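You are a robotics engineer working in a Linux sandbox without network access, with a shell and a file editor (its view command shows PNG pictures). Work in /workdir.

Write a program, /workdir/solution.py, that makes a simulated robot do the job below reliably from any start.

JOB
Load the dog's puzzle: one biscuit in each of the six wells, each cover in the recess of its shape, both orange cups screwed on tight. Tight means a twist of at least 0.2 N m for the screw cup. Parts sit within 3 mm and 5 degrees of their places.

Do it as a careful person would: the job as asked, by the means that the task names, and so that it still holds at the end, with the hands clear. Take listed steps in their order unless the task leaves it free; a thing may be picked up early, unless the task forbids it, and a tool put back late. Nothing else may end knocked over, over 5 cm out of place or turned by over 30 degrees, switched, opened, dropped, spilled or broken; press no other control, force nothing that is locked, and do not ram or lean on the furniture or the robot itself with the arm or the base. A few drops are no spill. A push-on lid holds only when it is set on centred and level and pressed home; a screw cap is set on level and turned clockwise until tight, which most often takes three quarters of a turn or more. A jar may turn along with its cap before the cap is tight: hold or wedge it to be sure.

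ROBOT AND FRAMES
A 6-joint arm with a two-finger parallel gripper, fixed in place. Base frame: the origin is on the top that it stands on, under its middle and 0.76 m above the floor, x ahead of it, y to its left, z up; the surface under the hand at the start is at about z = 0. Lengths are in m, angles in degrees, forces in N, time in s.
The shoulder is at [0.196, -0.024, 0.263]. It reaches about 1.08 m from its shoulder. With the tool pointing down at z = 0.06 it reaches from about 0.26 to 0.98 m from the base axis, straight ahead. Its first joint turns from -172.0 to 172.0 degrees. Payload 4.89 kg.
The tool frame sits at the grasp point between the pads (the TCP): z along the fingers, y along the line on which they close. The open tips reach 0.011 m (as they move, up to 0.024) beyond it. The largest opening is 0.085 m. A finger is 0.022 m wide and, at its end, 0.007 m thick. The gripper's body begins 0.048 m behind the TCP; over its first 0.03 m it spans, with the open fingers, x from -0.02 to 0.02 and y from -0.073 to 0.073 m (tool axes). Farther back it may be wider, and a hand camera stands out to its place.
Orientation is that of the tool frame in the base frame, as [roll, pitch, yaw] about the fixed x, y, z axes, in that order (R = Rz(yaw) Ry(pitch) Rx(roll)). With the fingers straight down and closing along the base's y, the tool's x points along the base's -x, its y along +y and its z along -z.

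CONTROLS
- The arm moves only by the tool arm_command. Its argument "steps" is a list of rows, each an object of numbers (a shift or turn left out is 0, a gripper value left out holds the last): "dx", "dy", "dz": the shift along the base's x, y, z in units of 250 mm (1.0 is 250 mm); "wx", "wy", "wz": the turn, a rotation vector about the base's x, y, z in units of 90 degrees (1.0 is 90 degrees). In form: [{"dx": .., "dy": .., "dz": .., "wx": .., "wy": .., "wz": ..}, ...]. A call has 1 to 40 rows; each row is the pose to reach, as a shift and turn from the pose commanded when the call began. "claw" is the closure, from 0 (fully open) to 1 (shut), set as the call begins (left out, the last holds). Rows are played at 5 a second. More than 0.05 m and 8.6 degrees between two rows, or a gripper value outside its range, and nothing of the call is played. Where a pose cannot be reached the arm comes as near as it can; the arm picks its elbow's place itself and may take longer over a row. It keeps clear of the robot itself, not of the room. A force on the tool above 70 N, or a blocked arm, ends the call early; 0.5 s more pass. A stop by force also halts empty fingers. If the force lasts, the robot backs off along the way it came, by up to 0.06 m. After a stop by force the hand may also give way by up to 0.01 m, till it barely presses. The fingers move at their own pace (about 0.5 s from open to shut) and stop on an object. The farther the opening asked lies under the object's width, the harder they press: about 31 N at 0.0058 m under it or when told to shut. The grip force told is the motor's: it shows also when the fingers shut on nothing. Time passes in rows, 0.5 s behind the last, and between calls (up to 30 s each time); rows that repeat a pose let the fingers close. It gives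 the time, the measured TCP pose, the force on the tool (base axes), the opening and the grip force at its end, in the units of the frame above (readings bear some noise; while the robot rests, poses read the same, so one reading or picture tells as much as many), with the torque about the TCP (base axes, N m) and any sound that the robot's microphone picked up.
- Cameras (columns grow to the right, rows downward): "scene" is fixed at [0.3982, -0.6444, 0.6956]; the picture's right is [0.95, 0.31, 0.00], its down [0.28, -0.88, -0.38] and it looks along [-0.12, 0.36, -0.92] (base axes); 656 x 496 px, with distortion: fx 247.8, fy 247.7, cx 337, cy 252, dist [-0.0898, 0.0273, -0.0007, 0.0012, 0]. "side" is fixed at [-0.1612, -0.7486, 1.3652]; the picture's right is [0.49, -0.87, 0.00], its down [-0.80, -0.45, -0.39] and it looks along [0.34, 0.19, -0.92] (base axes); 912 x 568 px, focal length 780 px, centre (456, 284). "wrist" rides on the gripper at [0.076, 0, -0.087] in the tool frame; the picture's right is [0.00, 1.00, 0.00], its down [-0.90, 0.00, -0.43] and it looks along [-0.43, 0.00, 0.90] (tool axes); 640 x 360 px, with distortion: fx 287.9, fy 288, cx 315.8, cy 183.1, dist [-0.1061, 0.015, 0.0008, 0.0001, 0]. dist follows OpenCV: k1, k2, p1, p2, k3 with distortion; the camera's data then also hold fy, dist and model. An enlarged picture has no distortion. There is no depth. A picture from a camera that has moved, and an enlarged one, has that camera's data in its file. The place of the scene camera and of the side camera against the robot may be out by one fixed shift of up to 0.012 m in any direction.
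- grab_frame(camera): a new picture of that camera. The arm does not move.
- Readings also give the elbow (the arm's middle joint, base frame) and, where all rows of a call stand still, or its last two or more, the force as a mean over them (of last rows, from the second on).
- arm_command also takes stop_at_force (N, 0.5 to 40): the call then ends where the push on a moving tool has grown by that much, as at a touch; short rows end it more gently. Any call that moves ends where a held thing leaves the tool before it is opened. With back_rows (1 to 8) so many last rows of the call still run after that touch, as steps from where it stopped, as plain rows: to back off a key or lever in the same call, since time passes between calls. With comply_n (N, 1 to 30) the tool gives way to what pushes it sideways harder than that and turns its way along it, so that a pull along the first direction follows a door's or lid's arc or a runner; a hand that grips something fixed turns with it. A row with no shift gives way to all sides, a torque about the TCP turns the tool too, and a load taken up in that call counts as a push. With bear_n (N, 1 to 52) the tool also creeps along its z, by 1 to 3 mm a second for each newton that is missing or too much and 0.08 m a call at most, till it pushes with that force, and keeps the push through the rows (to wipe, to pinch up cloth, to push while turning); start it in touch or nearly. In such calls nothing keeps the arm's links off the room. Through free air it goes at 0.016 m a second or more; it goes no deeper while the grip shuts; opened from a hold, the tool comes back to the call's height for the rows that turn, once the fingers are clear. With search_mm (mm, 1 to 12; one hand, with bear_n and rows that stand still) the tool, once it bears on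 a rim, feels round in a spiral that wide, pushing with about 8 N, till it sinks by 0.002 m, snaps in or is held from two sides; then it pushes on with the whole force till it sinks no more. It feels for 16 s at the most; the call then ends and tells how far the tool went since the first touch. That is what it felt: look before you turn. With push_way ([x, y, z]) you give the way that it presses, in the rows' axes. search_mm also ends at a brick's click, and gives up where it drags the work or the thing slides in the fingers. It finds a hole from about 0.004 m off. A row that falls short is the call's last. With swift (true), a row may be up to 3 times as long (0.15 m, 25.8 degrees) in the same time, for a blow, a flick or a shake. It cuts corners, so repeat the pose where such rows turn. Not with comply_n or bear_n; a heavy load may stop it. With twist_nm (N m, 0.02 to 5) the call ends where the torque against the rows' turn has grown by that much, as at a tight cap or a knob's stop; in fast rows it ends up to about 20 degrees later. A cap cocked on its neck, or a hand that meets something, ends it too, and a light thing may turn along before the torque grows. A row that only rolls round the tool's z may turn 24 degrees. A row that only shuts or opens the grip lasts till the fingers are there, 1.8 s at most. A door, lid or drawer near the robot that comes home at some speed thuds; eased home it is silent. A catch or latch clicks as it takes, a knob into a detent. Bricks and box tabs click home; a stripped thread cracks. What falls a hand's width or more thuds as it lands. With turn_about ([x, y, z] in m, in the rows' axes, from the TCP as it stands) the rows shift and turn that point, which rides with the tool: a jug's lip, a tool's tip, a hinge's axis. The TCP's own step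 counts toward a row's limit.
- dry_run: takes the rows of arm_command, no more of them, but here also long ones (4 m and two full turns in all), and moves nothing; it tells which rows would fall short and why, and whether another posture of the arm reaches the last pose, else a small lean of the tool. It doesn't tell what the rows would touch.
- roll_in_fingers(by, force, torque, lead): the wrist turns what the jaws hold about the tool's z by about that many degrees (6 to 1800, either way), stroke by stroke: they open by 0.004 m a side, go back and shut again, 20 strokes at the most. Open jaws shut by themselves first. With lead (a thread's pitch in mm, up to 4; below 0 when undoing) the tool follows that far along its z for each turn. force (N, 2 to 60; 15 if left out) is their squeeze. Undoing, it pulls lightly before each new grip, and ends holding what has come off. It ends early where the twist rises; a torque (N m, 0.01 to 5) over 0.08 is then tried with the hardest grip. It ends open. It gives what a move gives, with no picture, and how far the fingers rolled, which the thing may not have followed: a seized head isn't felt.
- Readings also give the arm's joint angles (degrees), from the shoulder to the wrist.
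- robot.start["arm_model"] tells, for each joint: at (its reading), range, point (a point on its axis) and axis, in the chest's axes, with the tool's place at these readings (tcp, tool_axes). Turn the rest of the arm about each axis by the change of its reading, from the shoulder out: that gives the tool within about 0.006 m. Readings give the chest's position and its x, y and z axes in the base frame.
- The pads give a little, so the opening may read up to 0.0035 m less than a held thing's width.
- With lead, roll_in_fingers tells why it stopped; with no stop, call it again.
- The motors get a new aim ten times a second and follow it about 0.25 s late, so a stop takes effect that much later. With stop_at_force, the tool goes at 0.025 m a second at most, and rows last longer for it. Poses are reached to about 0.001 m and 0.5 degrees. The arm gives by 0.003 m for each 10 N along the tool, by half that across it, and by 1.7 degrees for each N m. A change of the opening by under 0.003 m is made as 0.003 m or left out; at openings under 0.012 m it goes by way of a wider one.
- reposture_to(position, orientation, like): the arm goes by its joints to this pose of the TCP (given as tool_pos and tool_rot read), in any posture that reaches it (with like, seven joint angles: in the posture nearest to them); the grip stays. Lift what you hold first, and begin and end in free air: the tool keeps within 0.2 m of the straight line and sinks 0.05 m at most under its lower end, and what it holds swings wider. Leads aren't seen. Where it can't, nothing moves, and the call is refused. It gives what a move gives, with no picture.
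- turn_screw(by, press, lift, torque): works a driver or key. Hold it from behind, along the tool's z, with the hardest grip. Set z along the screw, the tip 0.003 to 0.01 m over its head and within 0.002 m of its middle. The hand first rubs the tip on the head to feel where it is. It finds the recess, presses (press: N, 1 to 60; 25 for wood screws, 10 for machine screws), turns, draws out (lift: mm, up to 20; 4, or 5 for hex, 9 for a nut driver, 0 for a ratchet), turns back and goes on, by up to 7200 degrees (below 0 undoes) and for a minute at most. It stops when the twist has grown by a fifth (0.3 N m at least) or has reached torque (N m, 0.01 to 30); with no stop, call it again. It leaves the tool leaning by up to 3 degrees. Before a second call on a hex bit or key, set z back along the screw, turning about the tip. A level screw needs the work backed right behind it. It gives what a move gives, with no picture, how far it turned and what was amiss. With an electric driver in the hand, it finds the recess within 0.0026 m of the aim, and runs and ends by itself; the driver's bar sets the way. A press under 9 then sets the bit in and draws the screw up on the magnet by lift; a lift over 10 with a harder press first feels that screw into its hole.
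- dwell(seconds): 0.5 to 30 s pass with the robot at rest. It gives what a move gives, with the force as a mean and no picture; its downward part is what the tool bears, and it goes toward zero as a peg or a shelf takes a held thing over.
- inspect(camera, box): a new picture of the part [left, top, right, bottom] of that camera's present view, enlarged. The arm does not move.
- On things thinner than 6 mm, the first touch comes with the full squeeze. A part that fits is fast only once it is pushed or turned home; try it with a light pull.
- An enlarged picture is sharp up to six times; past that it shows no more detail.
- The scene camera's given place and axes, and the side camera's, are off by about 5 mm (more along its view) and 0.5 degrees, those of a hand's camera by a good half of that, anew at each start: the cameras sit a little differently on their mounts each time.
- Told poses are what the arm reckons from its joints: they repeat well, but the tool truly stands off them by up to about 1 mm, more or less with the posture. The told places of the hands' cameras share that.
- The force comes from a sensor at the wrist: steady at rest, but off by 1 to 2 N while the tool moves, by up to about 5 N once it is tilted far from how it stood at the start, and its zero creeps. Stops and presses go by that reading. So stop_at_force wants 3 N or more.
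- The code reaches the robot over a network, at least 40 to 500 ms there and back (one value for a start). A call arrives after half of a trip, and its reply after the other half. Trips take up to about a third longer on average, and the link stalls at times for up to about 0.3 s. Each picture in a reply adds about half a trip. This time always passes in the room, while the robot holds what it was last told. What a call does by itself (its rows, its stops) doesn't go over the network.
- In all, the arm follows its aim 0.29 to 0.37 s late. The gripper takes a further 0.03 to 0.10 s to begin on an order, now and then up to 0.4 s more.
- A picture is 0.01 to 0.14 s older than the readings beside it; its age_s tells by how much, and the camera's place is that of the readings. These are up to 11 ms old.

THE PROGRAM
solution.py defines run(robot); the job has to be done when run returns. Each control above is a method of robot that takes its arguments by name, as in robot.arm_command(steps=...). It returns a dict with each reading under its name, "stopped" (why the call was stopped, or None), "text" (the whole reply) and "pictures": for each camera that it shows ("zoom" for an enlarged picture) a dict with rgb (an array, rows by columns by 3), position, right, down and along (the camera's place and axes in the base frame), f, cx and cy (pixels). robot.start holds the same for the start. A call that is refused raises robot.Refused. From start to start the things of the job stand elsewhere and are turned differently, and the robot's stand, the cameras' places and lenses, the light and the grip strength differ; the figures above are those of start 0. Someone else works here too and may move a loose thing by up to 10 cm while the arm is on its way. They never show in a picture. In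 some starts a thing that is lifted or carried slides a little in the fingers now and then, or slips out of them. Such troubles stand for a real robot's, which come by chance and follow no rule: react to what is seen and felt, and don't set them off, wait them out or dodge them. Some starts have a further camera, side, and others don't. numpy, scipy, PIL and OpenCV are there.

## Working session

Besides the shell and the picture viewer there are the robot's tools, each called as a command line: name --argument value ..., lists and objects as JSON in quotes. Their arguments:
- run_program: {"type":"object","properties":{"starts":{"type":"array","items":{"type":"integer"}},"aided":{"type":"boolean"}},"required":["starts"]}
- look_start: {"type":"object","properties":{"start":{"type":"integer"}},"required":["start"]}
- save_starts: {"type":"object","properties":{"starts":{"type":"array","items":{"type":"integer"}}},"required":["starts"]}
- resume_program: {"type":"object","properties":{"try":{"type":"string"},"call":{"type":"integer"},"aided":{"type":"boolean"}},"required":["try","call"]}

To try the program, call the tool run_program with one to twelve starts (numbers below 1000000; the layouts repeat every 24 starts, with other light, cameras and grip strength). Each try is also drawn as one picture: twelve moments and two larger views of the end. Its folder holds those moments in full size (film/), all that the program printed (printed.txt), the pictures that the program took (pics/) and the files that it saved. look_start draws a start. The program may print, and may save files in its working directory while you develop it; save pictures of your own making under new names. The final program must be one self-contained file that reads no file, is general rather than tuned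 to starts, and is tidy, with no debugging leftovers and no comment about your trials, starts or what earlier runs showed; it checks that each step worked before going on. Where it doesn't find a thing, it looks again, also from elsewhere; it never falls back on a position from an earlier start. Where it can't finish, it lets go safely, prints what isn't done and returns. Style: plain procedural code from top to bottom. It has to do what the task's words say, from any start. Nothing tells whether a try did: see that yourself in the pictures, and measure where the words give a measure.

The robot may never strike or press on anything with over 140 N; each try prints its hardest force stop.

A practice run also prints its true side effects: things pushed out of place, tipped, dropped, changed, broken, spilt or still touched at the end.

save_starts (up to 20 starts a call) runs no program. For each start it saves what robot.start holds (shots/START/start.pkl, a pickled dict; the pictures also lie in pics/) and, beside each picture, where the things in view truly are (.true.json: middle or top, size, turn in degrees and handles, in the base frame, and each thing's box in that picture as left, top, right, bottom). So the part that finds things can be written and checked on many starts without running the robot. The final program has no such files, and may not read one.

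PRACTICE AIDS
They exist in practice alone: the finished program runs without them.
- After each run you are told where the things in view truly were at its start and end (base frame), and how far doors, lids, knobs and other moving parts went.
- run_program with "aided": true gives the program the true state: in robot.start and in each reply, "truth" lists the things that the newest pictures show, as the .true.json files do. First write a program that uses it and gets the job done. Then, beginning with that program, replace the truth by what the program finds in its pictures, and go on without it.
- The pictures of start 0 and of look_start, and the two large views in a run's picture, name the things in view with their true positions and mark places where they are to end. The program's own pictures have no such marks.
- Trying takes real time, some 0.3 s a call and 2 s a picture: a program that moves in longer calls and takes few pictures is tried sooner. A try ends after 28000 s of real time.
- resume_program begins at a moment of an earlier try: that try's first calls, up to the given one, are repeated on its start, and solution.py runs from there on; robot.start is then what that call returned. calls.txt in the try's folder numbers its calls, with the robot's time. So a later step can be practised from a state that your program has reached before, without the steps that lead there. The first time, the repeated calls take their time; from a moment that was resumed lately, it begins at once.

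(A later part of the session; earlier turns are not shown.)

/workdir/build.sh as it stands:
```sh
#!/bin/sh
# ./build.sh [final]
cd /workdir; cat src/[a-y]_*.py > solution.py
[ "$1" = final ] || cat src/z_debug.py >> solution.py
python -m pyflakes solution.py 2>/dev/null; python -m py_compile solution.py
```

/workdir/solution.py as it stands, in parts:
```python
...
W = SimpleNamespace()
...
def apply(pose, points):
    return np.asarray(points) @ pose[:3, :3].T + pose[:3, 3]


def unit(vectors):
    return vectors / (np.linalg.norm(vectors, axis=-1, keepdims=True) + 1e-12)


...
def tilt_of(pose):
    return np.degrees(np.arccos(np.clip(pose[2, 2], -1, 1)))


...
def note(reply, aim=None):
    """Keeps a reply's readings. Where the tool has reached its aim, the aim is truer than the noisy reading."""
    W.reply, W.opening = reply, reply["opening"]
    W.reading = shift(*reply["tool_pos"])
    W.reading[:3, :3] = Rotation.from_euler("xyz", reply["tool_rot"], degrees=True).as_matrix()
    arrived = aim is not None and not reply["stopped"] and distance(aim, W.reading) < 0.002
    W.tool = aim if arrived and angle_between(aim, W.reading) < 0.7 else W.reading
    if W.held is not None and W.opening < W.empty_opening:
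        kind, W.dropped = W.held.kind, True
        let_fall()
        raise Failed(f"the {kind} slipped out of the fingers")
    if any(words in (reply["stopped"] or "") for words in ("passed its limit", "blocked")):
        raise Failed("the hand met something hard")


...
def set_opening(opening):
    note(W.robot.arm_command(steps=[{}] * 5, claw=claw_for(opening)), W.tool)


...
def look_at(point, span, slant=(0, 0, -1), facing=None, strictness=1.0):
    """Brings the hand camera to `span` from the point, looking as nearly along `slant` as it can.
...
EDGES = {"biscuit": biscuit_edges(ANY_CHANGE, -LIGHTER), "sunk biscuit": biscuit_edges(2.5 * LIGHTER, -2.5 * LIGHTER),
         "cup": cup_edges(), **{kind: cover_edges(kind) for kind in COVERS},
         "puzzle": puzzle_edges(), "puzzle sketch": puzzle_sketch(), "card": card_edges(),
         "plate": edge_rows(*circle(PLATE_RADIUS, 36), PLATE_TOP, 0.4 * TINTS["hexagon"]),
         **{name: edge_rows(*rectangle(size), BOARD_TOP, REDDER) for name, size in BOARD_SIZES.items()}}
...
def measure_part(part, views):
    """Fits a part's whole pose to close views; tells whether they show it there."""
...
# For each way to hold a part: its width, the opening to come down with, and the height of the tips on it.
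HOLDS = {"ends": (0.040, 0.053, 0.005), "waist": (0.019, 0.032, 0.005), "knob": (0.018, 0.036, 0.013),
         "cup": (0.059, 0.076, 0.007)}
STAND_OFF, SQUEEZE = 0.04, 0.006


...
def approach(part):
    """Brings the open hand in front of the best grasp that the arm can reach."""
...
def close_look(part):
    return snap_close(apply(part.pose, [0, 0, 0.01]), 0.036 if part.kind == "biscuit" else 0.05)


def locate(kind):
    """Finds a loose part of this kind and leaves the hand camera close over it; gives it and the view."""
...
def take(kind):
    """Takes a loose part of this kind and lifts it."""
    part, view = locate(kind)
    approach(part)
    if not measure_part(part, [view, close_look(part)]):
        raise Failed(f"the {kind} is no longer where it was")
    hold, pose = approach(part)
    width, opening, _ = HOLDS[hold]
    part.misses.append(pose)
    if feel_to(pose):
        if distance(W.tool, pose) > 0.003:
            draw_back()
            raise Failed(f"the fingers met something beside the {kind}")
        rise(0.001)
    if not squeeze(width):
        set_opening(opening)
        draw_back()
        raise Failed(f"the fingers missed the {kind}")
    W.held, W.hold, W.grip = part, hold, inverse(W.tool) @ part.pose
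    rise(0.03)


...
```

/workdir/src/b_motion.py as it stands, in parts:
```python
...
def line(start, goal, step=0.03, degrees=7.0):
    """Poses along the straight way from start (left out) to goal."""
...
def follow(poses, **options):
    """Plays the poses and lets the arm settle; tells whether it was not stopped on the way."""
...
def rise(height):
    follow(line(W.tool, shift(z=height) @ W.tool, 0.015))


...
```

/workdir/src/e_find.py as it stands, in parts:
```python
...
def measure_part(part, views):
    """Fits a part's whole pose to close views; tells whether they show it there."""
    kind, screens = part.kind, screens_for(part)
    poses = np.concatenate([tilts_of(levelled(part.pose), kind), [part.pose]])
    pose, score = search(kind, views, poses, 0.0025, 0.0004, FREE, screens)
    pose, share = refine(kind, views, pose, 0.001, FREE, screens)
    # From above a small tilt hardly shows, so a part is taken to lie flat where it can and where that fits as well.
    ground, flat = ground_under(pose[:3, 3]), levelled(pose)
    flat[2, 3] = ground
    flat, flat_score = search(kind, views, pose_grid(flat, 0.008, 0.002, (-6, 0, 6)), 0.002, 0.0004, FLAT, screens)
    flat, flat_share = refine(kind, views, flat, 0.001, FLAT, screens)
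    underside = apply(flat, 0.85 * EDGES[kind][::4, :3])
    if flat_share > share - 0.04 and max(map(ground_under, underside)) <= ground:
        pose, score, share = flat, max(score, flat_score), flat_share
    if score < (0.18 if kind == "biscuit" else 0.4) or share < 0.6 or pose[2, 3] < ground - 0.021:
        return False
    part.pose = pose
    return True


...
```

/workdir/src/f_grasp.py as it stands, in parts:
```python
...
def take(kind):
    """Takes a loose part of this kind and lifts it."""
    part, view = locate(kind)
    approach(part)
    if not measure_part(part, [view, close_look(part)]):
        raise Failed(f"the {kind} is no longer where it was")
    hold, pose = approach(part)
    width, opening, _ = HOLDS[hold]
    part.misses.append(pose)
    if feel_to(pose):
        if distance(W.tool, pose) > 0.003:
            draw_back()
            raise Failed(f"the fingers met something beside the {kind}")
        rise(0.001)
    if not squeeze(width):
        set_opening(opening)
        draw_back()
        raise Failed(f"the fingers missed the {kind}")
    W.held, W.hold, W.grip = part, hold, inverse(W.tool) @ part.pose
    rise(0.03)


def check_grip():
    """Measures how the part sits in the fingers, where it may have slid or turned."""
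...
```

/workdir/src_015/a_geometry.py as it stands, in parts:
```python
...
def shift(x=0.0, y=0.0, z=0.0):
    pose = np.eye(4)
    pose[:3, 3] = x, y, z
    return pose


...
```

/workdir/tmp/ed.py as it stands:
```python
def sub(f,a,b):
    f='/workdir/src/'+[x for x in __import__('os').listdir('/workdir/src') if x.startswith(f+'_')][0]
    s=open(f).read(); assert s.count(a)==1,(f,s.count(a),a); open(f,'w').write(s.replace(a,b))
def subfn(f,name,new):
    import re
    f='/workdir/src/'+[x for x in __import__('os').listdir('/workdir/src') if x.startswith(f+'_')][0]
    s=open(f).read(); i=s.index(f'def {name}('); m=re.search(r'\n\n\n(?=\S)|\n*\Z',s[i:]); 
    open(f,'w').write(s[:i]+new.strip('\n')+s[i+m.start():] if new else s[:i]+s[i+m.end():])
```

```bash
cd /workdir/tmp; cat > e3.py <<'E'
from ed import *
sub('e','underside = apply(flat, 0.85 * EDGES[kind][::4, :3])','underside = apply(flat, 1.05 * EDGES[kind][::2, :3])')
sub('f','''HOLDS = {"ends": (0.040, 0.053, 0.005), "waist": (0.019, 0.032, 0.005), "knob": (0.018, 0.036, 0.013),
         "cup": (0.059, 0.076, 0.007)}
STAND_OFF, SQUEEZE = 0.04, 0.006
''','''HOLDS = {"ends": (0.0403, 0.053, 0.005), "waist": (0.020, 0.032, 0.005), "knob": (0.018, 0.036, 0.013),
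         "cup": (0.059, 0.076, 0.007)}
STAND_OFF = 0.04
# How far under a thing's width the fingers are told to shut; a biscuit keeps a dent from a firm grip.
FIRM_BITE, GENTLE_BITE = 0.006, 0.0018
''')
subfn('f','squeeze','''
def squeeze(width, bite=FIRM_BITE):
    """Shuts the fingers on something of about this width or a little less; tells whether they hold it."""
    for asked in np.arange(width - bite, width - 0.0105, -0.7 * bite):
        set_opening(asked)
        if W.reply["grasp_force"] > 1600 * bite:
            return W.opening < width + 0.0035
        # The gripper makes no small changes, so the next try begins from a wider opening.
        set_opening(asked + 0.005)
    return False
''')
sub('f','''    if not squeeze(width):
''','''    if not squeeze(width, GENTLE_BITE if kind == "biscuit" else FIRM_BITE):
''')
sub('f','''    part, view = locate(kind)
    approach(part)
    if not measure_part(part, [view, close_look(part)]):
''','''    part, view = locate(kind)
    views, place = [view], part.pose[:3, 3]
    if tilt_of(part.pose) > 1 and look_at(place, 0.2, 0.7 * unit(place * [1, 1, 0]) - [0, 0, 1]):
        views.append(close_look(part))
        measure_part(part, views)
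    approach(part)
    if not measure_part(part, views + [close_look(part)]):
''')
sub('b','if W.held is not None and W.opening < W.empty_opening:','if W.held is not None and reply["grasp_force"] < 1:')
E
python e3.py; cd ..; ./build.sh
python - <<'E'
import re
s=open('/workdir/solution.py').read()
print([ (i+1,len(l)) for i,l in enumerate(s.split('# ---- development')[0].split('\n')) if len(l)>120])
E
```

```text
[]
```

run_program --starts '[99,77]' --aided true

```text
start 99: the program ran to its end; ended at 717 s after 411 calls; force stops 0; side effects: none; picture: runs/016_start99/film.png
truly, at the start (base frame, m): dog puzzle middle [0.369, 0.074, 0.024], turned 141.0 degrees; bone biscuit middle [0.118, 0.168, 0.006], turned -57.0 degrees; bone biscuit middle [0.09, 0.41, 0.012], turned -43.0 degrees; bone biscuit middle [0.175, 0.376, 0.016], turned -35.0 degrees; bone biscuit middle [0.052, 0.311, 0.016], turned -6.0 degrees; bone biscuit middle [0.136, 0.323, 0.016], turned 160.0 degrees; bone biscuit middle [0.002, 0.35, 0.006], turned -87.0 degrees; square cover middle [0.476, -0.185, 0.016], turned 130.0 degrees; pentagon cover middle [0.633, 0.001, 0.026], turned -39.0 degrees; round cover middle [0.587, -0.129, 0.026], turned -146.0 degrees; hexagon cover middle [0.726, -0.158, 0.026], turned -45.0 degrees; screw cup middle [0.511, -0.09, 0.022], turned -45.0 degrees; screw cup middle [0.655, -0.087, 0.022], turned -45.0 degrees; cover board middle [0.619, -0.124, 0.005], turned -45.0 degrees; dinner plate middle [0.87, 0.049, 0.013], turned 45.0 degrees; leaflet middle [0.585, 0.299, 0.133], turned -43.0 degrees
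truly, at the end (base frame, m): dog puzzle middle [0.371, 0.074, 0.024], turned 142.0 degrees; bone biscuit middle [0.33, 0.166, 0.015], turned -101.0 degrees; bone biscuit middle [0.275, 0.096, 0.015], turned -95.0 degrees; bone biscuit middle [0.34, 0.039, 0.015], turned -85.0 degrees; bone biscuit middle [0.416, -0.015, 0.015], turned -95.0 degrees; bone biscuit middle [0.471, 0.055, 0.015], turned 82.0 degrees; bone biscuit middle [0.399, 0.111, 0.015], turned -137.0 degrees; square cover middle [0.413, -0.015, 0.045], turned 142.0 degrees; pentagon cover middle [0.275, 0.096, 0.045], turned -2.0 degrees; round cover middle [0.468, 0.056, 0.045], turned -130.0 degrees; hexagon cover middle [0.33, 0.164, 0.045], turned 22.0 degrees; screw cup middle [0.343, 0.039, 0.048], turned 179.0 degrees; screw cup middle [0.399, 0.11, 0.048], turned 145.0 degrees; leaflet middle [0.585, 0.299, 0.133], turned -43.0 degrees; biscuit board middle [0.188, 0.307, 0.005], turned -45.0 degrees; cover board middle [0.619, -0.124, 0.005], turned -45.0 degrees
The puzzle is loaded.

start 77: the program ran to its end; ended at 726 s after 445 calls; force stops 0; side effects: none; picture: runs/016_start77/film.png
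truly, at the start (base frame, m): dog puzzle middle [0.256, -0.508, 0.024], turned 155.0 degrees; bone biscuit middle [0.247, -0.084, 0.016], turned 38.0 degrees; bone biscuit middle [0.224, -0.151, 0.012], turned -47.0 degrees; bone biscuit middle [0.413, -0.085, 0.016], turned 14.0 degrees; bone biscuit middle [0.223, -0.228, 0.012], turned -170.0 degrees; bone biscuit middle [0.381, -0.163, 0.016], turned 131.0 degrees; bone biscuit middle [0.325, -0.264, 0.016], turned 59.0 degrees; square cover middle [0.202, -0.807, 0.016], turned -42.0 degrees; pentagon cover middle [0.405, -0.725, 0.026], turned -90.0 degrees; round cover middle [0.298, -0.825, 0.026], turned -90.0 degrees; hexagon cover middle [0.402, -0.925, 0.026], turned -90.0 degrees; screw cup middle [0.314, -0.744, 0.022], turned 8.0 degrees; screw cup middle [0.402, -0.825, 0.022], turned -90.0 degrees; leaflet middle [0.615, -0.476, 0.133], turned -93.0 degrees; pepper mill middle [0.785, -0.52, 0.09], turned 10.0 degrees; drinking glass middle [0.789, -0.412, 0.055], turned -10.0 degrees
truly, at the end (base frame, m): dog puzzle middle [0.256, -0.506, 0.024], turned 155.0 degrees; bone biscuit middle [0.355, -0.502, 0.015], turned 36.0 degrees; bone biscuit middle [0.196, -0.428, 0.015], turned -13.0 degrees; bone biscuit middle [0.157, -0.51, 0.015], turned -51.0 degrees; bone biscuit middle [0.274, -0.464, 0.015], turned -144.0 degrees; bone biscuit middle [0.238, -0.548, 0.015], turned 90.0 degrees; bone biscuit middle [0.316, -0.584, 0.015], turned 39.0 degrees; square cover middle [0.316, -0.584, 0.045], turned -25.0 degrees; pentagon cover middle [0.159, -0.512, 0.045], turned -133.0 degrees; round cover middle [0.355, -0.503, 0.045], turned -73.0 degrees; hexagon cover middle [0.196, -0.428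, 0.045], turned -145.0 degrees; screw cup middle [0.275, -0.465, 0.048], turned -170.0 degrees; screw cup middle [0.237, -0.547, 0.048], turned 95.0 degrees; cover board middle [0.35, -0.825, 0.005], turned -90.0 degrees; leaflet middle [0.615, -0.476, 0.133], turned -93.0 degrees; biscuit board middle [0.338, -0.18, 0.005], turned -90.0 degrees
At the near neck well: there is no clear way to bring the biscuit to its place.
The puzzle is loaded.
```

```bash
cd /workdir; for s in 99 77; do echo == $s; grep -E 'FAILED|!!|top_over|END|slide_puzzle' runs/016_start$s/log.txt | cut -c1-200; grep -E 'approach \((waist|ends)|set_opening 0.0(38|37|36|35|1[0-9])|check_grip' runs/016_start$s/log.txt | cut -c1-170 | head -40; done
```

```text
== 99
 [146s #90] slide_puzzle <429.5 124.1 0.0 y131.4 t0.0>
 [244s #153] slide_puzzle <439.5 121.4 -0.7 y136.2 t0.4>
  top_over square -0.3
  top_over pentagon -1.4
  top_over round 0.7
  top_over hexagon -1.4
  !! #343 roll_in_fingers tool_pos: [0.4034, 0.0893, 0.0611] mean force: [-0.24, 0.51, 0.55] moment: [-0.07, 0.01, -0.01] opening: 0.072 grasp_force: 0.0 fingers rolled: 472.0 strokes: 5 stopped: the 
  top_over far neck -0.4
 [580s #357] slide_puzzle <369.5 74.1 0.0 y141.4 t0.0>
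  !! #394 roll_in_fingers tool_pos: [0.3989, 0.1095, 0.062] mean force: [0.09, 0.3, 0.18] moment: [-0.03, 0.0, -0.01] opening: 0.0715 grasp_force: 0.1 fingers rolled: 511.0 strokes: 6 stopped: the twi
  top_over near neck -0.8
 END robot 716.9 real 1175 cpu 42 calls 411 pics 96
   approach (ends,<52.7 311.9 37.6 y-96.0 t0.0>) [ 65.9   0.3   0.    0.    0.  -18.1]
   approach (ends,<52.6 312.0 37.6 y-96.1 t0.0>) [ 66.    0.3   0.    0.    0.  -18. ]
   set_opening 0.0385 -> 0.04 5.7N
   check_grip grip <1.0 0.3 27.6 y-91.7 t0.0> 0.04 TRUE bone biscuit d[-0.1 -1.1 -0.9] tilt 0 yaw -97.0 est <409.1 -14.9 67.9 y-96.7 t0.6>
   approach (ends,<136.9 323.9 37.6 y-109.8 t0.0>) [ 52.9   0.3   0.    0.    0.  -17.2]
   approach (ends,<136.8 323.9 37.6 y-109.8 t0.0>) [ 52.9   0.3   0.    0.    0.  -17.2]
   set_opening 0.0385 -> 0.04 5.1N
   check_grip grip <-1.1 0.3 27.6 y89.0 t0.0> 0.04 TRUE bone biscuit d[-1. -1.  1.] tilt 0 yaw 82.0 est <467.0 55.0 68.0 y82.2 t0.6>
   approach (ends,<176.2 376.9 37.6 y-125.3 t0.0>) [53.   0.4  0.  -0.  -0.  -1.7]
   approach (ends,<175.9 377.0 37.6 y-125.2 t0.0>) [53.1  0.4  0.  -0.   0.  -1.7]
   set_opening 0.0385 -> 0.04 4.6N
   check_grip grip <0.3 0.6 27.6 y89.1 t0.0> 0.04 TRUE bone biscuit d[-0.4 -1.5  0.7] tilt 0 yaw -103.0 est <399.4 90.5 68.3 y77.3 t0.5>
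   approach (ends,<1.9 351.3 27.6 y2.6 t0.0>) [  77.3    0.3    0.    -0.     0.  -105.3]
   approach (ends,<2.1 351.1 27.6 y2.7 t0.0>) [  77.3    0.3    0.    -0.     0.  -105.4]
   set_opening 0.0385 -> 0.04 4.9N
   check_grip grip <-0.2 0.4 27.6 y-90.3 t0.0> 0.04 TRUE bone biscuit d[-0.6 -0.7  0.4] tilt 1 yaw -163.0 est <460.5 153.6 67.6 y17.0 t0.5>
   approach (ends,<86.4 414.6 32.0 y-132.9 t16.9>) [ 76.2   0.4   0.    9.  -14.4  30.1]
   approach (ends,<86.4 414.7 31.8 y-132.9 t16.8>) [ 76.1   0.4   0.    8.9 -14.3  30. ]
   set_opening 0.0385 -> 0.04 5.7N
   check_grip grip <-0.2 0.2 27.6 y89.6 t0.0> 0.04 TRUE bone biscuit d[-0.4 -0.6  0.1] tilt 0 yaw -105.0 est <342.3 152.6 67.9 y75.6 t0.3>
   approach (ends,<126.1 174.1 23.8 y-146.7 t56.0>) [29.2  0.1  0.  55.9 -3.4 -2.3]
   approach (ends,<126.2 174.2 23.8 y-146.7 t56.0>) [29.2  0.1  0.  55.9 -3.4 -2.3]
   set_opening 0.0385 -> 0.04 5.4N
   check_grip grip <-13.7 0.4 21.3 y89.8 t56.0> 0.04 TRUE bone biscuit d[-1.7 -0.6 -0.3] tilt 1 yaw -104.0 est <405.6 216.6 68.3 y75.7 t0.6>
   set_opening 0.0120 -> 0.0173 23.3N
   check_grip grip <0.3 0.1 37.4 y14.8 t0.0> 0.0173 TRUE square cover d[-0.9 -0.4  1. ] tilt 1 yaw 136.0 est <468.7 28.5 67.5 y135.7 t0.7>
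  set_opening 0.0360 -> 0.0361 0.0N
 set_opening 0.0150 -> 0.0147 0.1N
   set_opening 0.0120 -> 0.0173 22.6N
   check_grip grip <-0.7 0.5 37.4 y75.1 t0.0> 0.0173 TRUE pentagon cover d[-0.   1.6  1.2] tilt 1 yaw -9.0 est <341.9 152.4 67.3 y135.5 t0.7>
  set_opening 0.0360 -> 0.0361 0.0N
 set_opening 0.0150 -> 0.0147 0.0N
   set_opening 0.0120 -> 0.0173 23.2N
   check_grip grip <1.1 0.4 37.4 y75.0 t0.0> 0.0173 TRUE round cover d[ 0.3 -1.4 -0.5] tilt 1 yaw -137.0 est <529.5 93.4 68.0 y105.7 t0.7>
  set_opening 0.0360 -> 0.0361 0.1N
 set_opening 0.0150 -> 0.0147 0.1N
   set_opening 0.0120 -> 0.0173 22.2N
   check_grip grip <-1.0 0.0 41.9 y153.3 t0.8> 0.0173 TRUE hexagon cover d[-0.8 -1.1  0.5] tilt 1 yaw 12.0 est <405.7 216.3 64.0 y71.9 t0.9>
  set_opening 0.0360 -> 0.0361 0.0N
 set_opening 0.0150 -> 0.0147 0.0N
== 77
   !! #148 arm_command tool_pos: [0.2247, -0.1441, 0.0533] moment: [-0.33, 0.06, 0.16] opening: 0.04 grasp_force: 4.2 out of reach, approached as far as the arm can: row 3 (row 3: the arm would meet t
   FAILED line_up there is no clear way to bring the biscuit to its place
  !! #200 arm_command tool_pos: [0.2251, -0.1443, 0.0312] moment: [-0.36, 0.19, 0.07] opening: 0.04 grasp_force: 4.5 out of reach, approached as far as the arm can: row 9 (row 9: the arm would meet th
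    !! #251 arm_command tool_pos: [0.2204, -0.1572, 0.0346] mean force: [1.29, -0.6, 1.32] moment: [0.03, 0.15, 0.05] opening: 0.0157 grasp_force: 2.9 stopped in row 5: the held thing left the tool; t
  top_over square -0.5
  top_over pentagon -0.5
  top_over round 0.1
  !! #359 arm_command tool_pos: [0.1993, -0.4283, 0.0679] mean force: [2.04, 0.87, 6.88] moment: [0.07, 0.22, -0.06] opening: 0.0173 grasp_force: 17.1 the tool went since the first touch: [0.0013, -0.
  top_over hexagon 0.6
  !! #390 roll_in_fingers tool_pos: [0.2748, -0.4655, 0.0614] mean force: [1.58, -0.52, 0.25] moment: [0.07, 0.2, 0.0] opening: 0.0727 grasp_force: 0.0 fingers rolled: 497.0 strokes: 5 stopped: the tw
  top_over near neck -0.3
  !! #429 roll_in_fingers tool_pos: [0.2369, -0.5474, 0.0623] mean force: [1.86, -0.97, 1.16] moment: [0.2, 0.24, -0.01] opening: 0.0724 grasp_force: 0.0 fingers rolled: 499.0 strokes: 6 stopped: the 
  top_over far neck -0.1
 END robot 726.1 real 1164 cpu 41 calls 445 pics 90
   approach (ends,<323.7 -263.5 37.6 y149.0 t0.0>) [-66.1   0.3   0.    0.    0.  -35.1]
   approach (ends,<323.7 -263.6 37.6 y149.0 t0.0>) [-66.1   0.3   0.    0.    0.  -35.1]
   set_opening 0.0385 -> 0.04 4.4N
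   check_grip grip <-0.1 0.2 27.6 y89.6 t0.0> 0.04 TRUE bone biscuit d[ 0.8 -0.1  0.2] tilt 0 yaw 36.0 est <315.2 -585.9 67.8 y35.4 t0.4>
   approach (ends,<380.1 -163.1 37.6 y-139.4 t0.0>) [-48.9   0.3   0.   -0.    0.  -89.5]
   approach (ends,<379.9 -163.0 37.6 y-139.3 t0.0>) [-48.9   0.3   0.    0.    0.  -89.6]
   set_opening 0.0385 -> 0.04 4.8N
   check_grip grip <-0.5 0.0 27.6 y89.6 t0.0> 0.04 TRUE bone biscuit d[ 1.8  0.1 -0.1] tilt 0 yaw 95.0 est <236.3 -549.1 68.1 y95.4 t0.1>
   approach (ends,<412.1 -84.8 37.6 y-75.6 t0.0>) [ -35.3    0.3    0.     0.    -0.  -139.7]
   approach (ends,<412.1 -85.0 37.6 y-75.5 t0.0>) [ -35.3    0.3    0.    -0.     0.  -139.9]
   set_opening 0.0385 -> 0.04 3.3N
   check_grip grip <0.2 0.2 27.6 y-90.5 t0.0> 0.04 TRUE bone biscuit d[ 1.6 -0.   0.1] tilt 0 yaw -55.0 est <156.4 -512.0 67.9 y-54.8 t0.0>
   approach (ends,<249.4 -87.3 37.1 y127.8 t24.0>) [-60.1   0.2   0.   23.8  -3.2  -7.2]
   approach (ends,<249.4 -87.3 37.1 y127.7 t24.0>) [-60.1   0.2   0.   23.8  -3.2  -7.2]
   set_opening 0.0385 -> 0.04 4.3N
   check_grip grip <-5.9 0.1 26.7 y89.6 t24.0> 0.04 TRUE bone biscuit d[ 1.1 -0.4  0.1] tilt 0 yaw 35.0 est <352.9 -503.6 67.9 y35.5 t0.4>
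   approach (ends,<224.9 -143.6 29.8 y-157.1 t58.2>) [-23.8   0.2   0.   22.7 -55.2 -47.2]
   approach (ends,<224.5 -144.0 30.0 y-151.9 t51.6>) [-27.2   0.2   0.   12.  -50.6 -58.5]
   set_opening 0.0385 -> 0.04 4.4N
   approach (ends,<215.8 -232.6 34.1 y106.5 t26.1>) [-94.5   0.2   0.   24.5   9.3 -20. ]
   approach (ends,<215.8 -232.6 34.5 y106.6 t26.2>) [-94.5   0.2   0.   24.6   9.4 -20.1]
   set_opening 0.0385 -> 0.0403 4.3N
   check_grip grip <-6.7 -0.1 29.4 y90.0 t24.0> 0.04 TRUE bone biscuit d[ 0.2 -0.   0.3] tilt 0 yaw -145.0 est <273.8 -467.0 68.7 y34.7 t0.0>
   approach (waist,<220.0 -157.0 34.2 y141.4 t23.6>) [-81.2   0.2   0.   23.6  -0.  -40.1]
   approach (waist,<220.0 -157.0 34.3 y141.3 t23.4>) [-81.1   0.2   0.   23.4  -0.1 -39.9]
   set_opening 0.0182 -> 0.0184 0.0N
   set_opening 0.0169 -> 0.0173 0.2N
   set_opening 0.0157 -> 0.016 0.7N
   set_opening 0.0144 -> 0.0157 2.9N
   check_grip grip <-9.2 1.6 28.3 y0.1 t31.9> 0.0157 TRUE bone biscuit d[ 0.1 -2.3  0.5] tilt 16 yaw -25.0 est <195.9 -428.6 67.5 y154.9 t0.0>
   set_opening 0.0120 -> 0.0173 17.0N
   check_grip grip <0.4 -0.2 37.4 y134.8 t0.0> 0.0173 TRUE square cover d[ 1.  -0.6  0.1] tilt 0 yaw -25.0 est <316.1 -586.4 67.4 y65.3 t0.0>
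  set_opening 0.0360 -> 0.036 0.0N
 set_opening 0.0150 -> 0.0148 0.0N
   set_opening 0.0120 -> 0.0173 18.1N
   check_grip grip <0.2 -0.2 37.4 y74.7 t0.0> 0.0173 TRUE pentagon cover d[ 2.8 -2.5 -0.4] tilt 0 yaw -133.0 est <156.2 -511.5 67.9 y83.4 t0.6>
  set_opening 0.0360 -> 0.036 0.1N
 set_opening 0.0150 -> 0.0148 0.1N
   set_opening 0.0120 -> 0.0173 17.7N
   check_grip grip <0.6 -0.3 37.4 y105.0 t0.0> 0.0173 TRUE round cover d[ 0.9 -0.1 -0.5] tilt 0 yaw -73.0 est <353.1 -504.9 68.0 y94.8 t0.2>
```

```bash
cd /workdir/tmp; cat > e4.py <<'E'
from ed import *
sub('f','FIRM_BITE, GENTLE_BITE = 0.006, 0.0018','FIRM_BITE, GENTLE_BITE = 0.006, 0.002')
sub('f','> 1600 * bite','> 1400 * bite')
sub('f','''    rise(0.03)


def check_grip''','''    lifted = shift(z=0.012) @ W.tool
    follow([lifted] + line(lifted, shift(z=0.005) @ pose @ shift(z=-STAND_OFF), 0.015))


def check_grip''')
E
python e4.py; cd ..; ./build.sh; rm -rf src_016; cp -r src src_016
```

```text
(no output)
```

run_program --starts '[98,76,82,85,86,88,95,90]' --aided true

```text
start 98: the program ran to its end; ended at 788 s after 404 calls; force stops 0; side effects: none; picture: runs/017_start98/film.png
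truly, at the start (base frame, m): dog puzzle middle [0.58, -0.35, 0.024], turned 180.0 degrees; bone biscuit middle [0.8, -0.238, 0.011], turned 12.0 degrees; bone biscuit middle [0.751, -0.341, 0.012], turned 105.0 degrees; bone biscuit middle [0.874, -0.253, 0.016], turned 92.0 degrees; bone biscuit middle [0.934, -0.295, 0.016], turned 4.0 degrees; bone biscuit middle [1.05, -0.241, 0.006], turned 157.0 degrees; bone biscuit middle [0.896, -0.363, 0.016], turned 169.0 degrees; square cover middle [0.175, -0.298, 0.026], turned 180.0 degrees; pentagon cover middle [0.365, -0.437, 0.026], turned 95.0 degrees; round cover middle [0.333, -0.206, 0.016], turned 98.0 degrees; hexagon cover middle [0.175, -0.402, 0.026], turned 180.0 degrees; screw cup middle [0.375, -0.298, 0.022], turned 180.0 degrees; screw cup middle [0.216, -0.474, 0.018], turned -2.0 degrees; leaflet middle [0.687, -0.594, 0.133], turned -179.0 degrees; cover board middle [0.275, -0.35, 0.005], turned 180.0 degrees; biscuit board middle [0.885, -0.35, 0.005], turned -180.0 degrees
truly, at the end (base frame, m): dog puzzle middle [0.579, -0.349, 0.024], turned -180.0 degrees; bone biscuit middle [0.667, -0.307, 0.015], turned 8.0 degrees; bone biscuit middle [0.575, -0.307, 0.015], turned 121.0 degrees; bone biscuit middle [0.668, -0.394, 0.015], turned 64.0 degrees; bone biscuit middle [0.491, -0.395, 0.015], turned -27.0 degrees; bone biscuit middle [0.581, -0.395, 0.015], turned 121.0 degrees; bone biscuit middle [0.491, -0.304, 0.015], turned 154.0 degrees; square cover middle [0.667, -0.394, 0.045], turned -90.0 degrees; pentagon cover middle [0.488, -0.396, 0.045], turned 108.0 degrees; round cover middle [0.667, -0.304, 0.045], turned 123.0 degrees; hexagon cover middle [0.49, -0.305, 0.045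], turned -120.0 degrees; screw cup middle [0.579, -0.304, 0.048], turned 40.0 degrees; screw cup middle [0.579, -0.394, 0.048], turned -153.0 degrees; leaflet middle [0.687, -0.594, 0.133], turned -179.0 degrees; cover board middle [0.275, -0.35, 0.005], turned 180.0 degrees; biscuit board middle [0.885, -0.35, 0.005], turned -180.0 degrees
The puzzle is loaded.

start 76: the program ran to its end; ended at 867 s after 467 calls; force stops 0; side effects: none; picture: runs/017_start76/film.png
truly, at the start (base frame, m): dog puzzle middle [0.51, -0.354, 0.024], turned -179.0 degrees; bone biscuit middle [0.042, -0.255, 0.006], turned 115.0 degrees; bone biscuit middle [0.312, -0.361, 0.016], turned -52.0 degrees; bone biscuit middle [0.252, -0.233, 0.016], turned -169.0 degrees; bone biscuit middle [0.316, -0.3, 0.016], turned 103.0 degrees; bone biscuit middle [0.162, -0.361, 0.015], turned -66.0 degrees; bone biscuit middle [0.107, -0.348, 0.016], turned -133.0 degrees; square cover middle [0.925, -0.302, 0.026], turned 0.0 degrees; pentagon cover middle [0.766, -0.397, 0.016], turned -174.0 degrees; round cover middle [0.825, -0.302, 0.026], turned 0.0 degrees; hexagon cover middle [0.925, -0.198, 0.026], turned 0.0 degrees; screw cup middle [0.705, -0.289, 0.022], turned 23.0 degrees; screw cup middle [0.766, -0.174, 0.022], turned -149.0 degrees; pillar candle middle [0.609, 0.18, 0.067], turned 2.0 degrees; pepper mill middle [0.524, 0.183, 0.09], turned 100.0 degrees; pillar candle middle [0.696, 0.177, 0.047], turned -1.0 degrees
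truly, at the end (base frame, m): dog puzzle middle [0.509, -0.353, 0.024], turned -179.0 degrees; bone biscuit middle [0.51, -0.4, 0.015], turned -89.0 degrees; bone biscuit middle [0.42, -0.31, 0.015], turned -25.0 degrees; bone biscuit middle [0.421, -0.4, 0.015], turned -147.0 degrees; bone biscuit middle [0.508, -0.308, 0.015], turned 125.0 degrees; bone biscuit middle [0.597, -0.307, 0.015], turned 170.0 degrees; bone biscuit middle [0.597, -0.397, 0.015], turned -86.0 degrees; square cover middle [0.598, -0.397, 0.045], turned 1.0 degrees; pentagon cover middle [0.422, -0.404, 0.045], turned -180.0 degrees; round cover middle [0.596, -0.307, 0.045], turned -14.0 degrees; hexagon cover middle [0.42, -0.31, 0.045], turned 0.0 degrees; screw cup middle [0.508, -0.308, 0.048], turned -144.0 degrees; screw cup middle [0.51, -0.398, 0.048], turned 9.0 degrees; leaflet middle [0.462, -0.006, 0.133], turned -7.0 degrees
At the round well: the biscuit slipped out of the fingers.
The puzzle is loaded.

start 82: the program ran to its end; ended at 811 s after 420 calls; force stops 0; side effects: none; picture: runs/017_start82/film.png
truly, at the start (base frame, m): dog puzzle middle [0.47, -0.3, 0.024], turned 0.0 degrees; bone biscuit middle [0.085, -0.439, 0.011], turned -178.0 degrees; bone biscuit middle [0.137, -0.271, 0.016], turned 123.0 degrees; bone biscuit middle [0.17, -0.352, 0.016], turned -48.0 degrees; bone biscuit middle [-0.004, -0.389, 0.006], turned 77.0 degrees; bone biscuit middle [0.0, -0.319, 0.006], turned -106.0 degrees; bone biscuit middle [0.253, -0.329, 0.016], turned 48.0 degrees; square cover middle [0.875, -0.352, 0.026], turned 0.0 degrees; pentagon cover middle [0.675, -0.245, 0.026], turned 0.0 degrees; round cover middle [0.675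, -0.327, 0.026], turned 21.0 degrees; hexagon cover middle [0.875, -0.248, 0.026], turned 0.0 degrees; screw cup middle [0.691, -0.432, 0.017], turned 48.0 degrees; screw cup middle [0.775, -0.248, 0.022], turned 0.0 degrees; pillar candle middle [0.558, 0.135, 0.067], turned 0.0 degrees; pepper mill middle [0.476, 0.133, 0.09], turned 102.0 degrees; pillar candle middle [0.646, 0.133, 0.047], turned 10.0 degrees
truly, at the end (base frame, m): dog puzzle middle [0.468, -0.298, 0.024], turned 0.0 degrees; bone biscuit middle [0.378, -0.34, 0.015], turned -143.0 degrees; bone biscuit middle [0.467, -0.252, 0.015], turned -175.0 degrees; bone biscuit middle [0.556, -0.254, 0.015], turned 3.0 degrees; bone biscuit middle [0.467, -0.342, 0.015], turned 124.0 degrees; bone biscuit middle [0.38, -0.253, 0.015], turned -56.0 degrees; bone biscuit middle [0.556, -0.343, 0.015], turned 93.0 degrees; square cover middle [0.38, -0.253, 0.045], turned 0.0 degrees; pentagon cover middle [0.556, -0.249, 0.045], turned 0.0 degrees; round cover middle [0.381, -0.343, 0.045], turned -5.0 degrees; hexagon cover middle [0.556, -0.342, 0.045], turned 0.0 degrees; screw cup middle [0.468, -0.253, 0.048], turned -114.0 degrees; screw cup middle [0.468, -0.343, 0.048], turned 154.0 degrees; leaflet middle [0.41, -0.046, 0.133], turned -3.0 degrees
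The puzzle is loaded.

start 85: the program ran to its end; ended at 837 s after 465 calls; force stops 0; side effects: none; picture: runs/017_start85/film.png
truly, at the start (base frame, m): dog puzzle middle [0.495, -0.441, 0.024], turned 78.0 degrees; bone biscuit middle [0.05, -0.314, 0.006], turned 32.0 degrees; bone biscuit middle [0.155, -0.316, 0.016], turned -31.0 degrees; bone biscuit middle [0.259, -0.455, 0.014], turned 41.0 degrees; bone biscuit middle [0.096, -0.4, 0.016], turned -15.0 degrees; bone biscuit middle [0.041, -0.412, 0.006], turned 99.0 degrees; bone biscuit middle [0.338, -0.394, 0.016], turned -87.0 degrees; square cover middle [0.859, -0.224, 0.021], turned 87.0 degrees; pentagon cover middle [0.687, -0.296, 0.026], turned -179.0 degrees; round cover middle [0.825, -0.402, 0.026], turned 0.0 degrees; hexagon cover middle [0.925, -0.298, 0.026], turned 0.0 degrees; screw cup middle [0.754, -0.492, 0.012], turned 62.0 degrees; screw cup middle [0.767, -0.278, 0.022], turned 173.0 degrees; pepper mill middle [0.527, 0.071, 0.09], turned 100.0 degrees; pillar candle middle [0.612, 0.075, 0.067], turned -2.0 degrees; pillar candle middle [0.7, 0.058, 0.047], turned 3.0 degrees
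truly, at the end (base frame, m): dog puzzle middle [0.494, -0.441, 0.024], turned 78.0 degrees; bone biscuit middle [0.52, -0.537, 0.015], turned 81.0 degrees; bone biscuit middle [0.432, -0.517, 0.015], turned -9.0 degrees; bone biscuit middle [0.45, -0.433, 0.015], turned 82.0 degrees; bone biscuit middle [0.554, -0.364, 0.015], turned 51.0 degrees; bone biscuit middle [0.538, -0.45, 0.015], turned 143.0 degrees; bone biscuit middle [0.468, -0.346, 0.015], turned -68.0 degrees; square cover middle [0.432, -0.517, 0.045], turned 78.0 degrees; pentagon cover middle [0.465, -0.348, 0.045], turned 150.0 degrees; round cover middle [0.52, -0.536, 0.045], turned -20.0 degrees; hexagon cover middle [0.556, -0.363, 0.045], turned -41.0 degrees; screw cup middle [0.45, -0.432, 0.048], turned -143.0 degrees; screw cup middle [0.538, -0.45, 0.048], turned -37.0 degrees; leaflet middle [0.399, -0.103, 0.133], turned -7.0 degrees
At the pentagon well: the fingers missed the biscuit.
The puzzle is loaded.

start 86: the program ran to its end; ended at 806 s after 456 calls; force stops 0; side effects: none; picture: runs/017_start86/film.png
truly, at the start (base frame, m): dog puzzle middle [0.52, -0.3, 0.024], turned 0.0 degrees; bone biscuit middle [0.15, -0.34, 0.016], turned -145.0 degrees; bone biscuit middle [0.101, -0.388, 0.016], turned 0.0 degrees; bone biscuit middle [0.214, -0.323, 0.016], turned -94.0 degrees; bone biscuit middle [0.336, -0.341, 0.016], turned -78.0 degrees; bone biscuit middle [0.293, -0.385, 0.016], turned 89.0 degrees; bone biscuit middle [0.244, -0.437, 0.006], turned -172.0 degrees; square cover middle [0.925, -0.352, 0.026], turned 0.0 degrees; pentagon cover middle [0.72, -0.186, 0.024], turned -171.0 degrees; round cover middle [0.777, -0.316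, 0.026], turned -28.0 degrees; hexagon cover middle [0.925, -0.248, 0.026], turned 0.0 degrees; screw cup middle [0.728, -0.448, 0.012], turned -108.0 degrees; screw cup middle [0.806, -0.227, 0.022], turned -9.0 degrees; pepper mill middle [0.526, 0.138, 0.09], turned 97.0 degrees; pillar candle middle [0.608, 0.135, 0.067], turned 0.0 degrees; pillar candle middle [0.704, 0.12, 0.047], turned 1.0 degrees
truly, at the end (base frame, m): dog puzzle middle [0.519, -0.298, 0.024], turned 0.0 degrees; bone biscuit middle [0.431, -0.253, 0.015], turned -88.0 degrees; bone biscuit middle [0.431, -0.343, 0.015], turned 61.0 degrees; bone biscuit middle [0.608, -0.253, 0.015], turned -57.0 degrees; bone biscuit middle [0.518, -0.343, 0.015], turned -58.0 degrees; bone biscuit middle [0.518, -0.254, 0.015], turned 120.0 degrees; bone biscuit middle [0.607, -0.344, 0.015], turned -115.0 degrees; square cover middle [0.431, -0.254, 0.045], turned 0.0 degrees; pentagon cover middle [0.605, -0.256, 0.045], turned 144.0 degrees; round cover middle [0.431, -0.344, 0.045], turned -58.0 degrees; hexagon cover middle [0.607, -0.343, 0.045], turned 0.0 degrees; screw cup middle [0.519, -0.343, 0.048], turned 97.0 degrees; screw cup middle [0.519, -0.253, 0.048], turned 160.0 degrees; leaflet middle [0.416, -0.023, 0.133], turned 1.0 degrees
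The puzzle is loaded.

start 88: the program ran to its end; ended at 779 s after 442 calls; force stops 0; side effects: none; picture: runs/017_start88/film.png
truly, at the start (base frame, m): dog puzzle middle [0.46, -0.359, 0.024], turned 172.0 degrees; bone biscuit middle [0.236, -0.388, 0.016], turned 4.0 degrees; bone biscuit middle [0.1, -0.281, 0.016], turned 127.0 degrees; bone biscuit middle [0.255, -0.444, 0.006], turned 143.0 degrees; bone biscuit middle [0.264, -0.283, 0.016], turned 164.0 degrees; bone biscuit middle [0.061, -0.392, 0.016], turned 145.0 degrees; bone biscuit middle [0.164, -0.368, 0.016], turned 99.0 degrees; square cover middle [0.875, -0.352, 0.026], turned 0.0 degrees; pentagon cover middle [0.675, -0.245, 0.026], turned 0.0 degrees; round cover middle [0.775, -0.352, 0.026], turned 0.0 degrees; hexagon cover middle [0.875, -0.248, 0.026], turned 0.0 degrees; screw cup middle [0.718, -0.44, 0.012], turned 160.0 degrees; screw cup middle [0.683, -0.354, 0.022], turned -170.0 degrees; leaflet middle [0.471, -0.027, 0.133], turned 0.0 degrees; pillar candle middle [0.558, 0.135, 0.067], turned 0.0 degrees; pepper mill middle [0.47, 0.135, 0.09], turned 100.0 degrees
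truly, at the end (base frame, m): dog puzzle middle [0.459, -0.357, 0.024], turned 172.0 degrees; bone biscuit middle [0.465, -0.313, 0.015], turned 32.0 degrees; bone biscuit middle [0.365, -0.391, 0.015], turned 175.0 degrees; bone biscuit middle [0.452, -0.402, 0.015], turned 178.0 degrees; bone biscuit middle [0.377, -0.301, 0.015], turned 176.0 degrees; bone biscuit middle [0.551, -0.324, 0.015], turned -153.0 degrees; bone biscuit middle [0.539, -0.413, 0.015], turned 143.0 degrees; square cover middle [0.54, -0.413, 0.045], turned -8.0 degrees; pentagon cover middle [0.363, -0.387, 0.045], turned 28.0 degrees; round cover middle [0.552, -0.325, 0.045], turned 4.0 degrees; hexagon cover middle [0.377, -0.301, 0.045], turned -8.0 degrees; screw cup middle [0.465, -0.312, 0.048], turned -31.0 degrees; screw cup middle [0.453, -0.402, 0.048], turned 3.0 degrees; leaflet middle [0.472, -0.026, 0.133], turned -1.0 degrees
At the pentagon well: the biscuit slipped out of the fingers.
The puzzle is loaded.

start 95: the program ran to its end; ended at 877 s after 668 calls; force stops 0; side effects: none; picture: runs/017_start95/film.png
truly, at the start (base frame, m): dog puzzle middle [0.504, -0.46, 0.024], turned -176.0 degrees; bone biscuit middle [0.174, -0.287, 0.016], turned 151.0 degrees; bone biscuit middle [0.191, -0.458, 0.013], turned 155.0 degrees; bone biscuit middle [0.076, -0.412, 0.011], turned -110.0 degrees; bone biscuit middle [0.095, -0.279, 0.016], turned 71.0 degrees; bone biscuit middle [0.294, -0.335, 0.016], turned 31.0 degrees; bone biscuit middle [0.232, -0.308, 0.016], turned 62.0 degrees; square cover middle [0.925, -0.402, 0.026], turned 0.0 degrees; pentagon cover middle [0.728, -0.348, 0.026], turned 56.0 degrees; round cover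 middle [0.825, -0.402, 0.026], turned 0.0 degrees; hexagon cover middle [0.925, -0.298, 0.026], turned 0.0 degrees; screw cup middle [0.721, -0.475, 0.017], turned -151.0 degrees; screw cup middle [0.763, -0.25, 0.022], turned 173.0 degrees; leaflet middle [0.448, -0.085, 0.133], turned -6.0 degrees; pepper mill middle [0.521, 0.08, 0.09], turned 96.0 degrees; pillar candle middle [0.608, 0.085, 0.067], turned 0.0 degrees
truly, at the end (base frame, m): dog puzzle middle [0.503, -0.459, 0.024], turned -176.0 degrees; bone biscuit middle [0.506, -0.504, 0.015], turned -172.0 degrees; bone biscuit middle [0.418, -0.509, 0.015], turned -180.0 degrees; bone biscuit middle [0.502, -0.413, 0.015], turned -57.0 degrees; bone biscuit middle [0.095, -0.279, 0.016], turned 71.0 degrees; bone biscuit middle [0.594, -0.497, 0.015], turned 67.0 degrees; bone biscuit middle [0.588, -0.408, 0.015], turned 98.0 degrees; square cover middle [0.925, -0.402, 0.026], turned 0.0 degrees; pentagon cover middle [0.416, -0.507, 0.045], turned 40.0 degrees; round cover middle [0.587, -0.408, 0.045], turned -16.0 degrees; hexagon cover middle [0.925, -0.298, 0.026], turned 0.0 degrees; screw cup middle [0.506, -0.504, 0.048], turned 11.0 degrees; screw cup middle [0.5, -0.414, 0.048], turned -20.0 degrees; leaflet middle [0.448, -0.085, 0.133], turned -5.0 degrees
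At the near neck well: there is no clear way to take the biscuit.
At the pentagon well: there is no clear way to take the biscuit.
At the hexagon well: there is no clear way to take the biscuit.
At the hexagon well: there is no clear way to take the biscuit.
At the hexagon well: there is no clear way to take the biscuit.
At the hexagon well: there is no clear way to take the biscuit.
At the hexagon well: there is no clear way to take the biscuit.
At the hexagon well: there is no clear way to take the biscuit.
At the hexagon well: there is no clear way to take the biscuit.
At the hexagon well: there is no clear way to take the biscuit.
At the hexagon well: there is no clear way to take the biscuit.
At the hexagon well: there is no clear way to take the biscuit.
At the hexagon well: there is no clear way to take the biscuit.
At the hexagon well: there is no clear way to take the biscuit.
At the hexagon well: there is no clear way to take the biscuit.
At the hexagon well: there is no clear way to take the biscuit.
At the square well: there is no clear way to take the square.
At the square well: there is no clear way to take the square.
At the square well: there is no clear way to take the square.
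At the square well: there is no clear way to take the square.
At the square well: there is no clear way to take the square.
At the square well: there is no clear way to take the square.
At the square well: there is no clear way to take the square.
Not done: the cover of the square well.
Not done: the biscuit of the hexagon well.
Not done: the cover of the hexagon well.

start 90: the program ran to its end; ended at 777 s after 416 calls; force stops 0; side effects: none; picture: runs/017_start90/film.png
truly, at the start (base frame, m): dog puzzle middle [0.615, 0.12, 0.024], turned 45.0 degrees; bone biscuit middle [0.251, -0.135, 0.013], turned -165.0 degrees; bone biscuit middle [0.346, -0.139, 0.016], turned 92.0 degrees; bone biscuit middle [0.301, -0.187, 0.013], turned -75.0 degrees; bone biscuit middle [0.401, -0.301, 0.006], turned -114.0 degrees; bone biscuit middle [0.58, -0.111, 0.006], turned -174.0 degrees; bone biscuit middle [0.494, -0.155, 0.013], turned -52.0 degrees; square cover middle [0.938, 0.37, 0.026], turned 45.0 degrees; pentagon cover middle [0.691, 0.327, 0.026], turned -52.0 degrees; round cover middle [0.827, 0.276, 0.026], turned -103.0 degrees; hexagon cover middle [0.865, 0.443, 0.026], turned 45.0 degrees; screw cup middle [0.862, 0.17, 0.012], turned -111.0 degrees; screw cup middle [0.794, 0.373, 0.022], turned 45.0 degrees; leaflet middle [0.431, 0.303, 0.133], turned 50.0 degrees; pillar candle middle [0.37, 0.49, 0.067], turned 45.0 degrees; pillar candle middle [0.42, 0.56, 0.047], turned 47.0 degrees
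truly, at the end (base frame, m): dog puzzle middle [0.612, 0.12, 0.024], turned 45.0 degrees; bone biscuit middle [0.578, 0.025, 0.015], turned -72.0 degrees; bone biscuit middle [0.643, 0.211, 0.015], turned 177.0 degrees; bone biscuit middle [0.644, 0.087, 0.015], turned 23.0 degrees; bone biscuit middle [0.517, 0.089, 0.015], turned -66.0 degrees; bone biscuit middle [0.705, 0.152, 0.015], turned -132.0 degrees; bone biscuit middle [0.581, 0.153, 0.015], turned -13.0 degrees; square cover middle [0.519, 0.09, 0.045], turned 45.0 degrees; pentagon cover middle [0.644, 0.218, 0.045], turned -26.0 degrees; round cover middle [0.583, 0.026, 0.045], turned -124.0 degrees; hexagon cover middle [0.706, 0.152, 0.045], turned 44.0 degrees; screw cup middle [0.644, 0.089, 0.048], turned 81.0 degrees; screw cup middle [0.58, 0.152, 0.048], turned -174.0 degrees; leaflet middle [0.431, 0.303, 0.133], turned 50.0 degrees; biscuit board middle [0.4, -0.095, 0.005], turned 45.0 degrees; cover board middle [0.831, 0.336, 0.005], turned 45.0 degrees
At the far neck well: the cup is not screwed down tight.
The puzzle is loaded.
```

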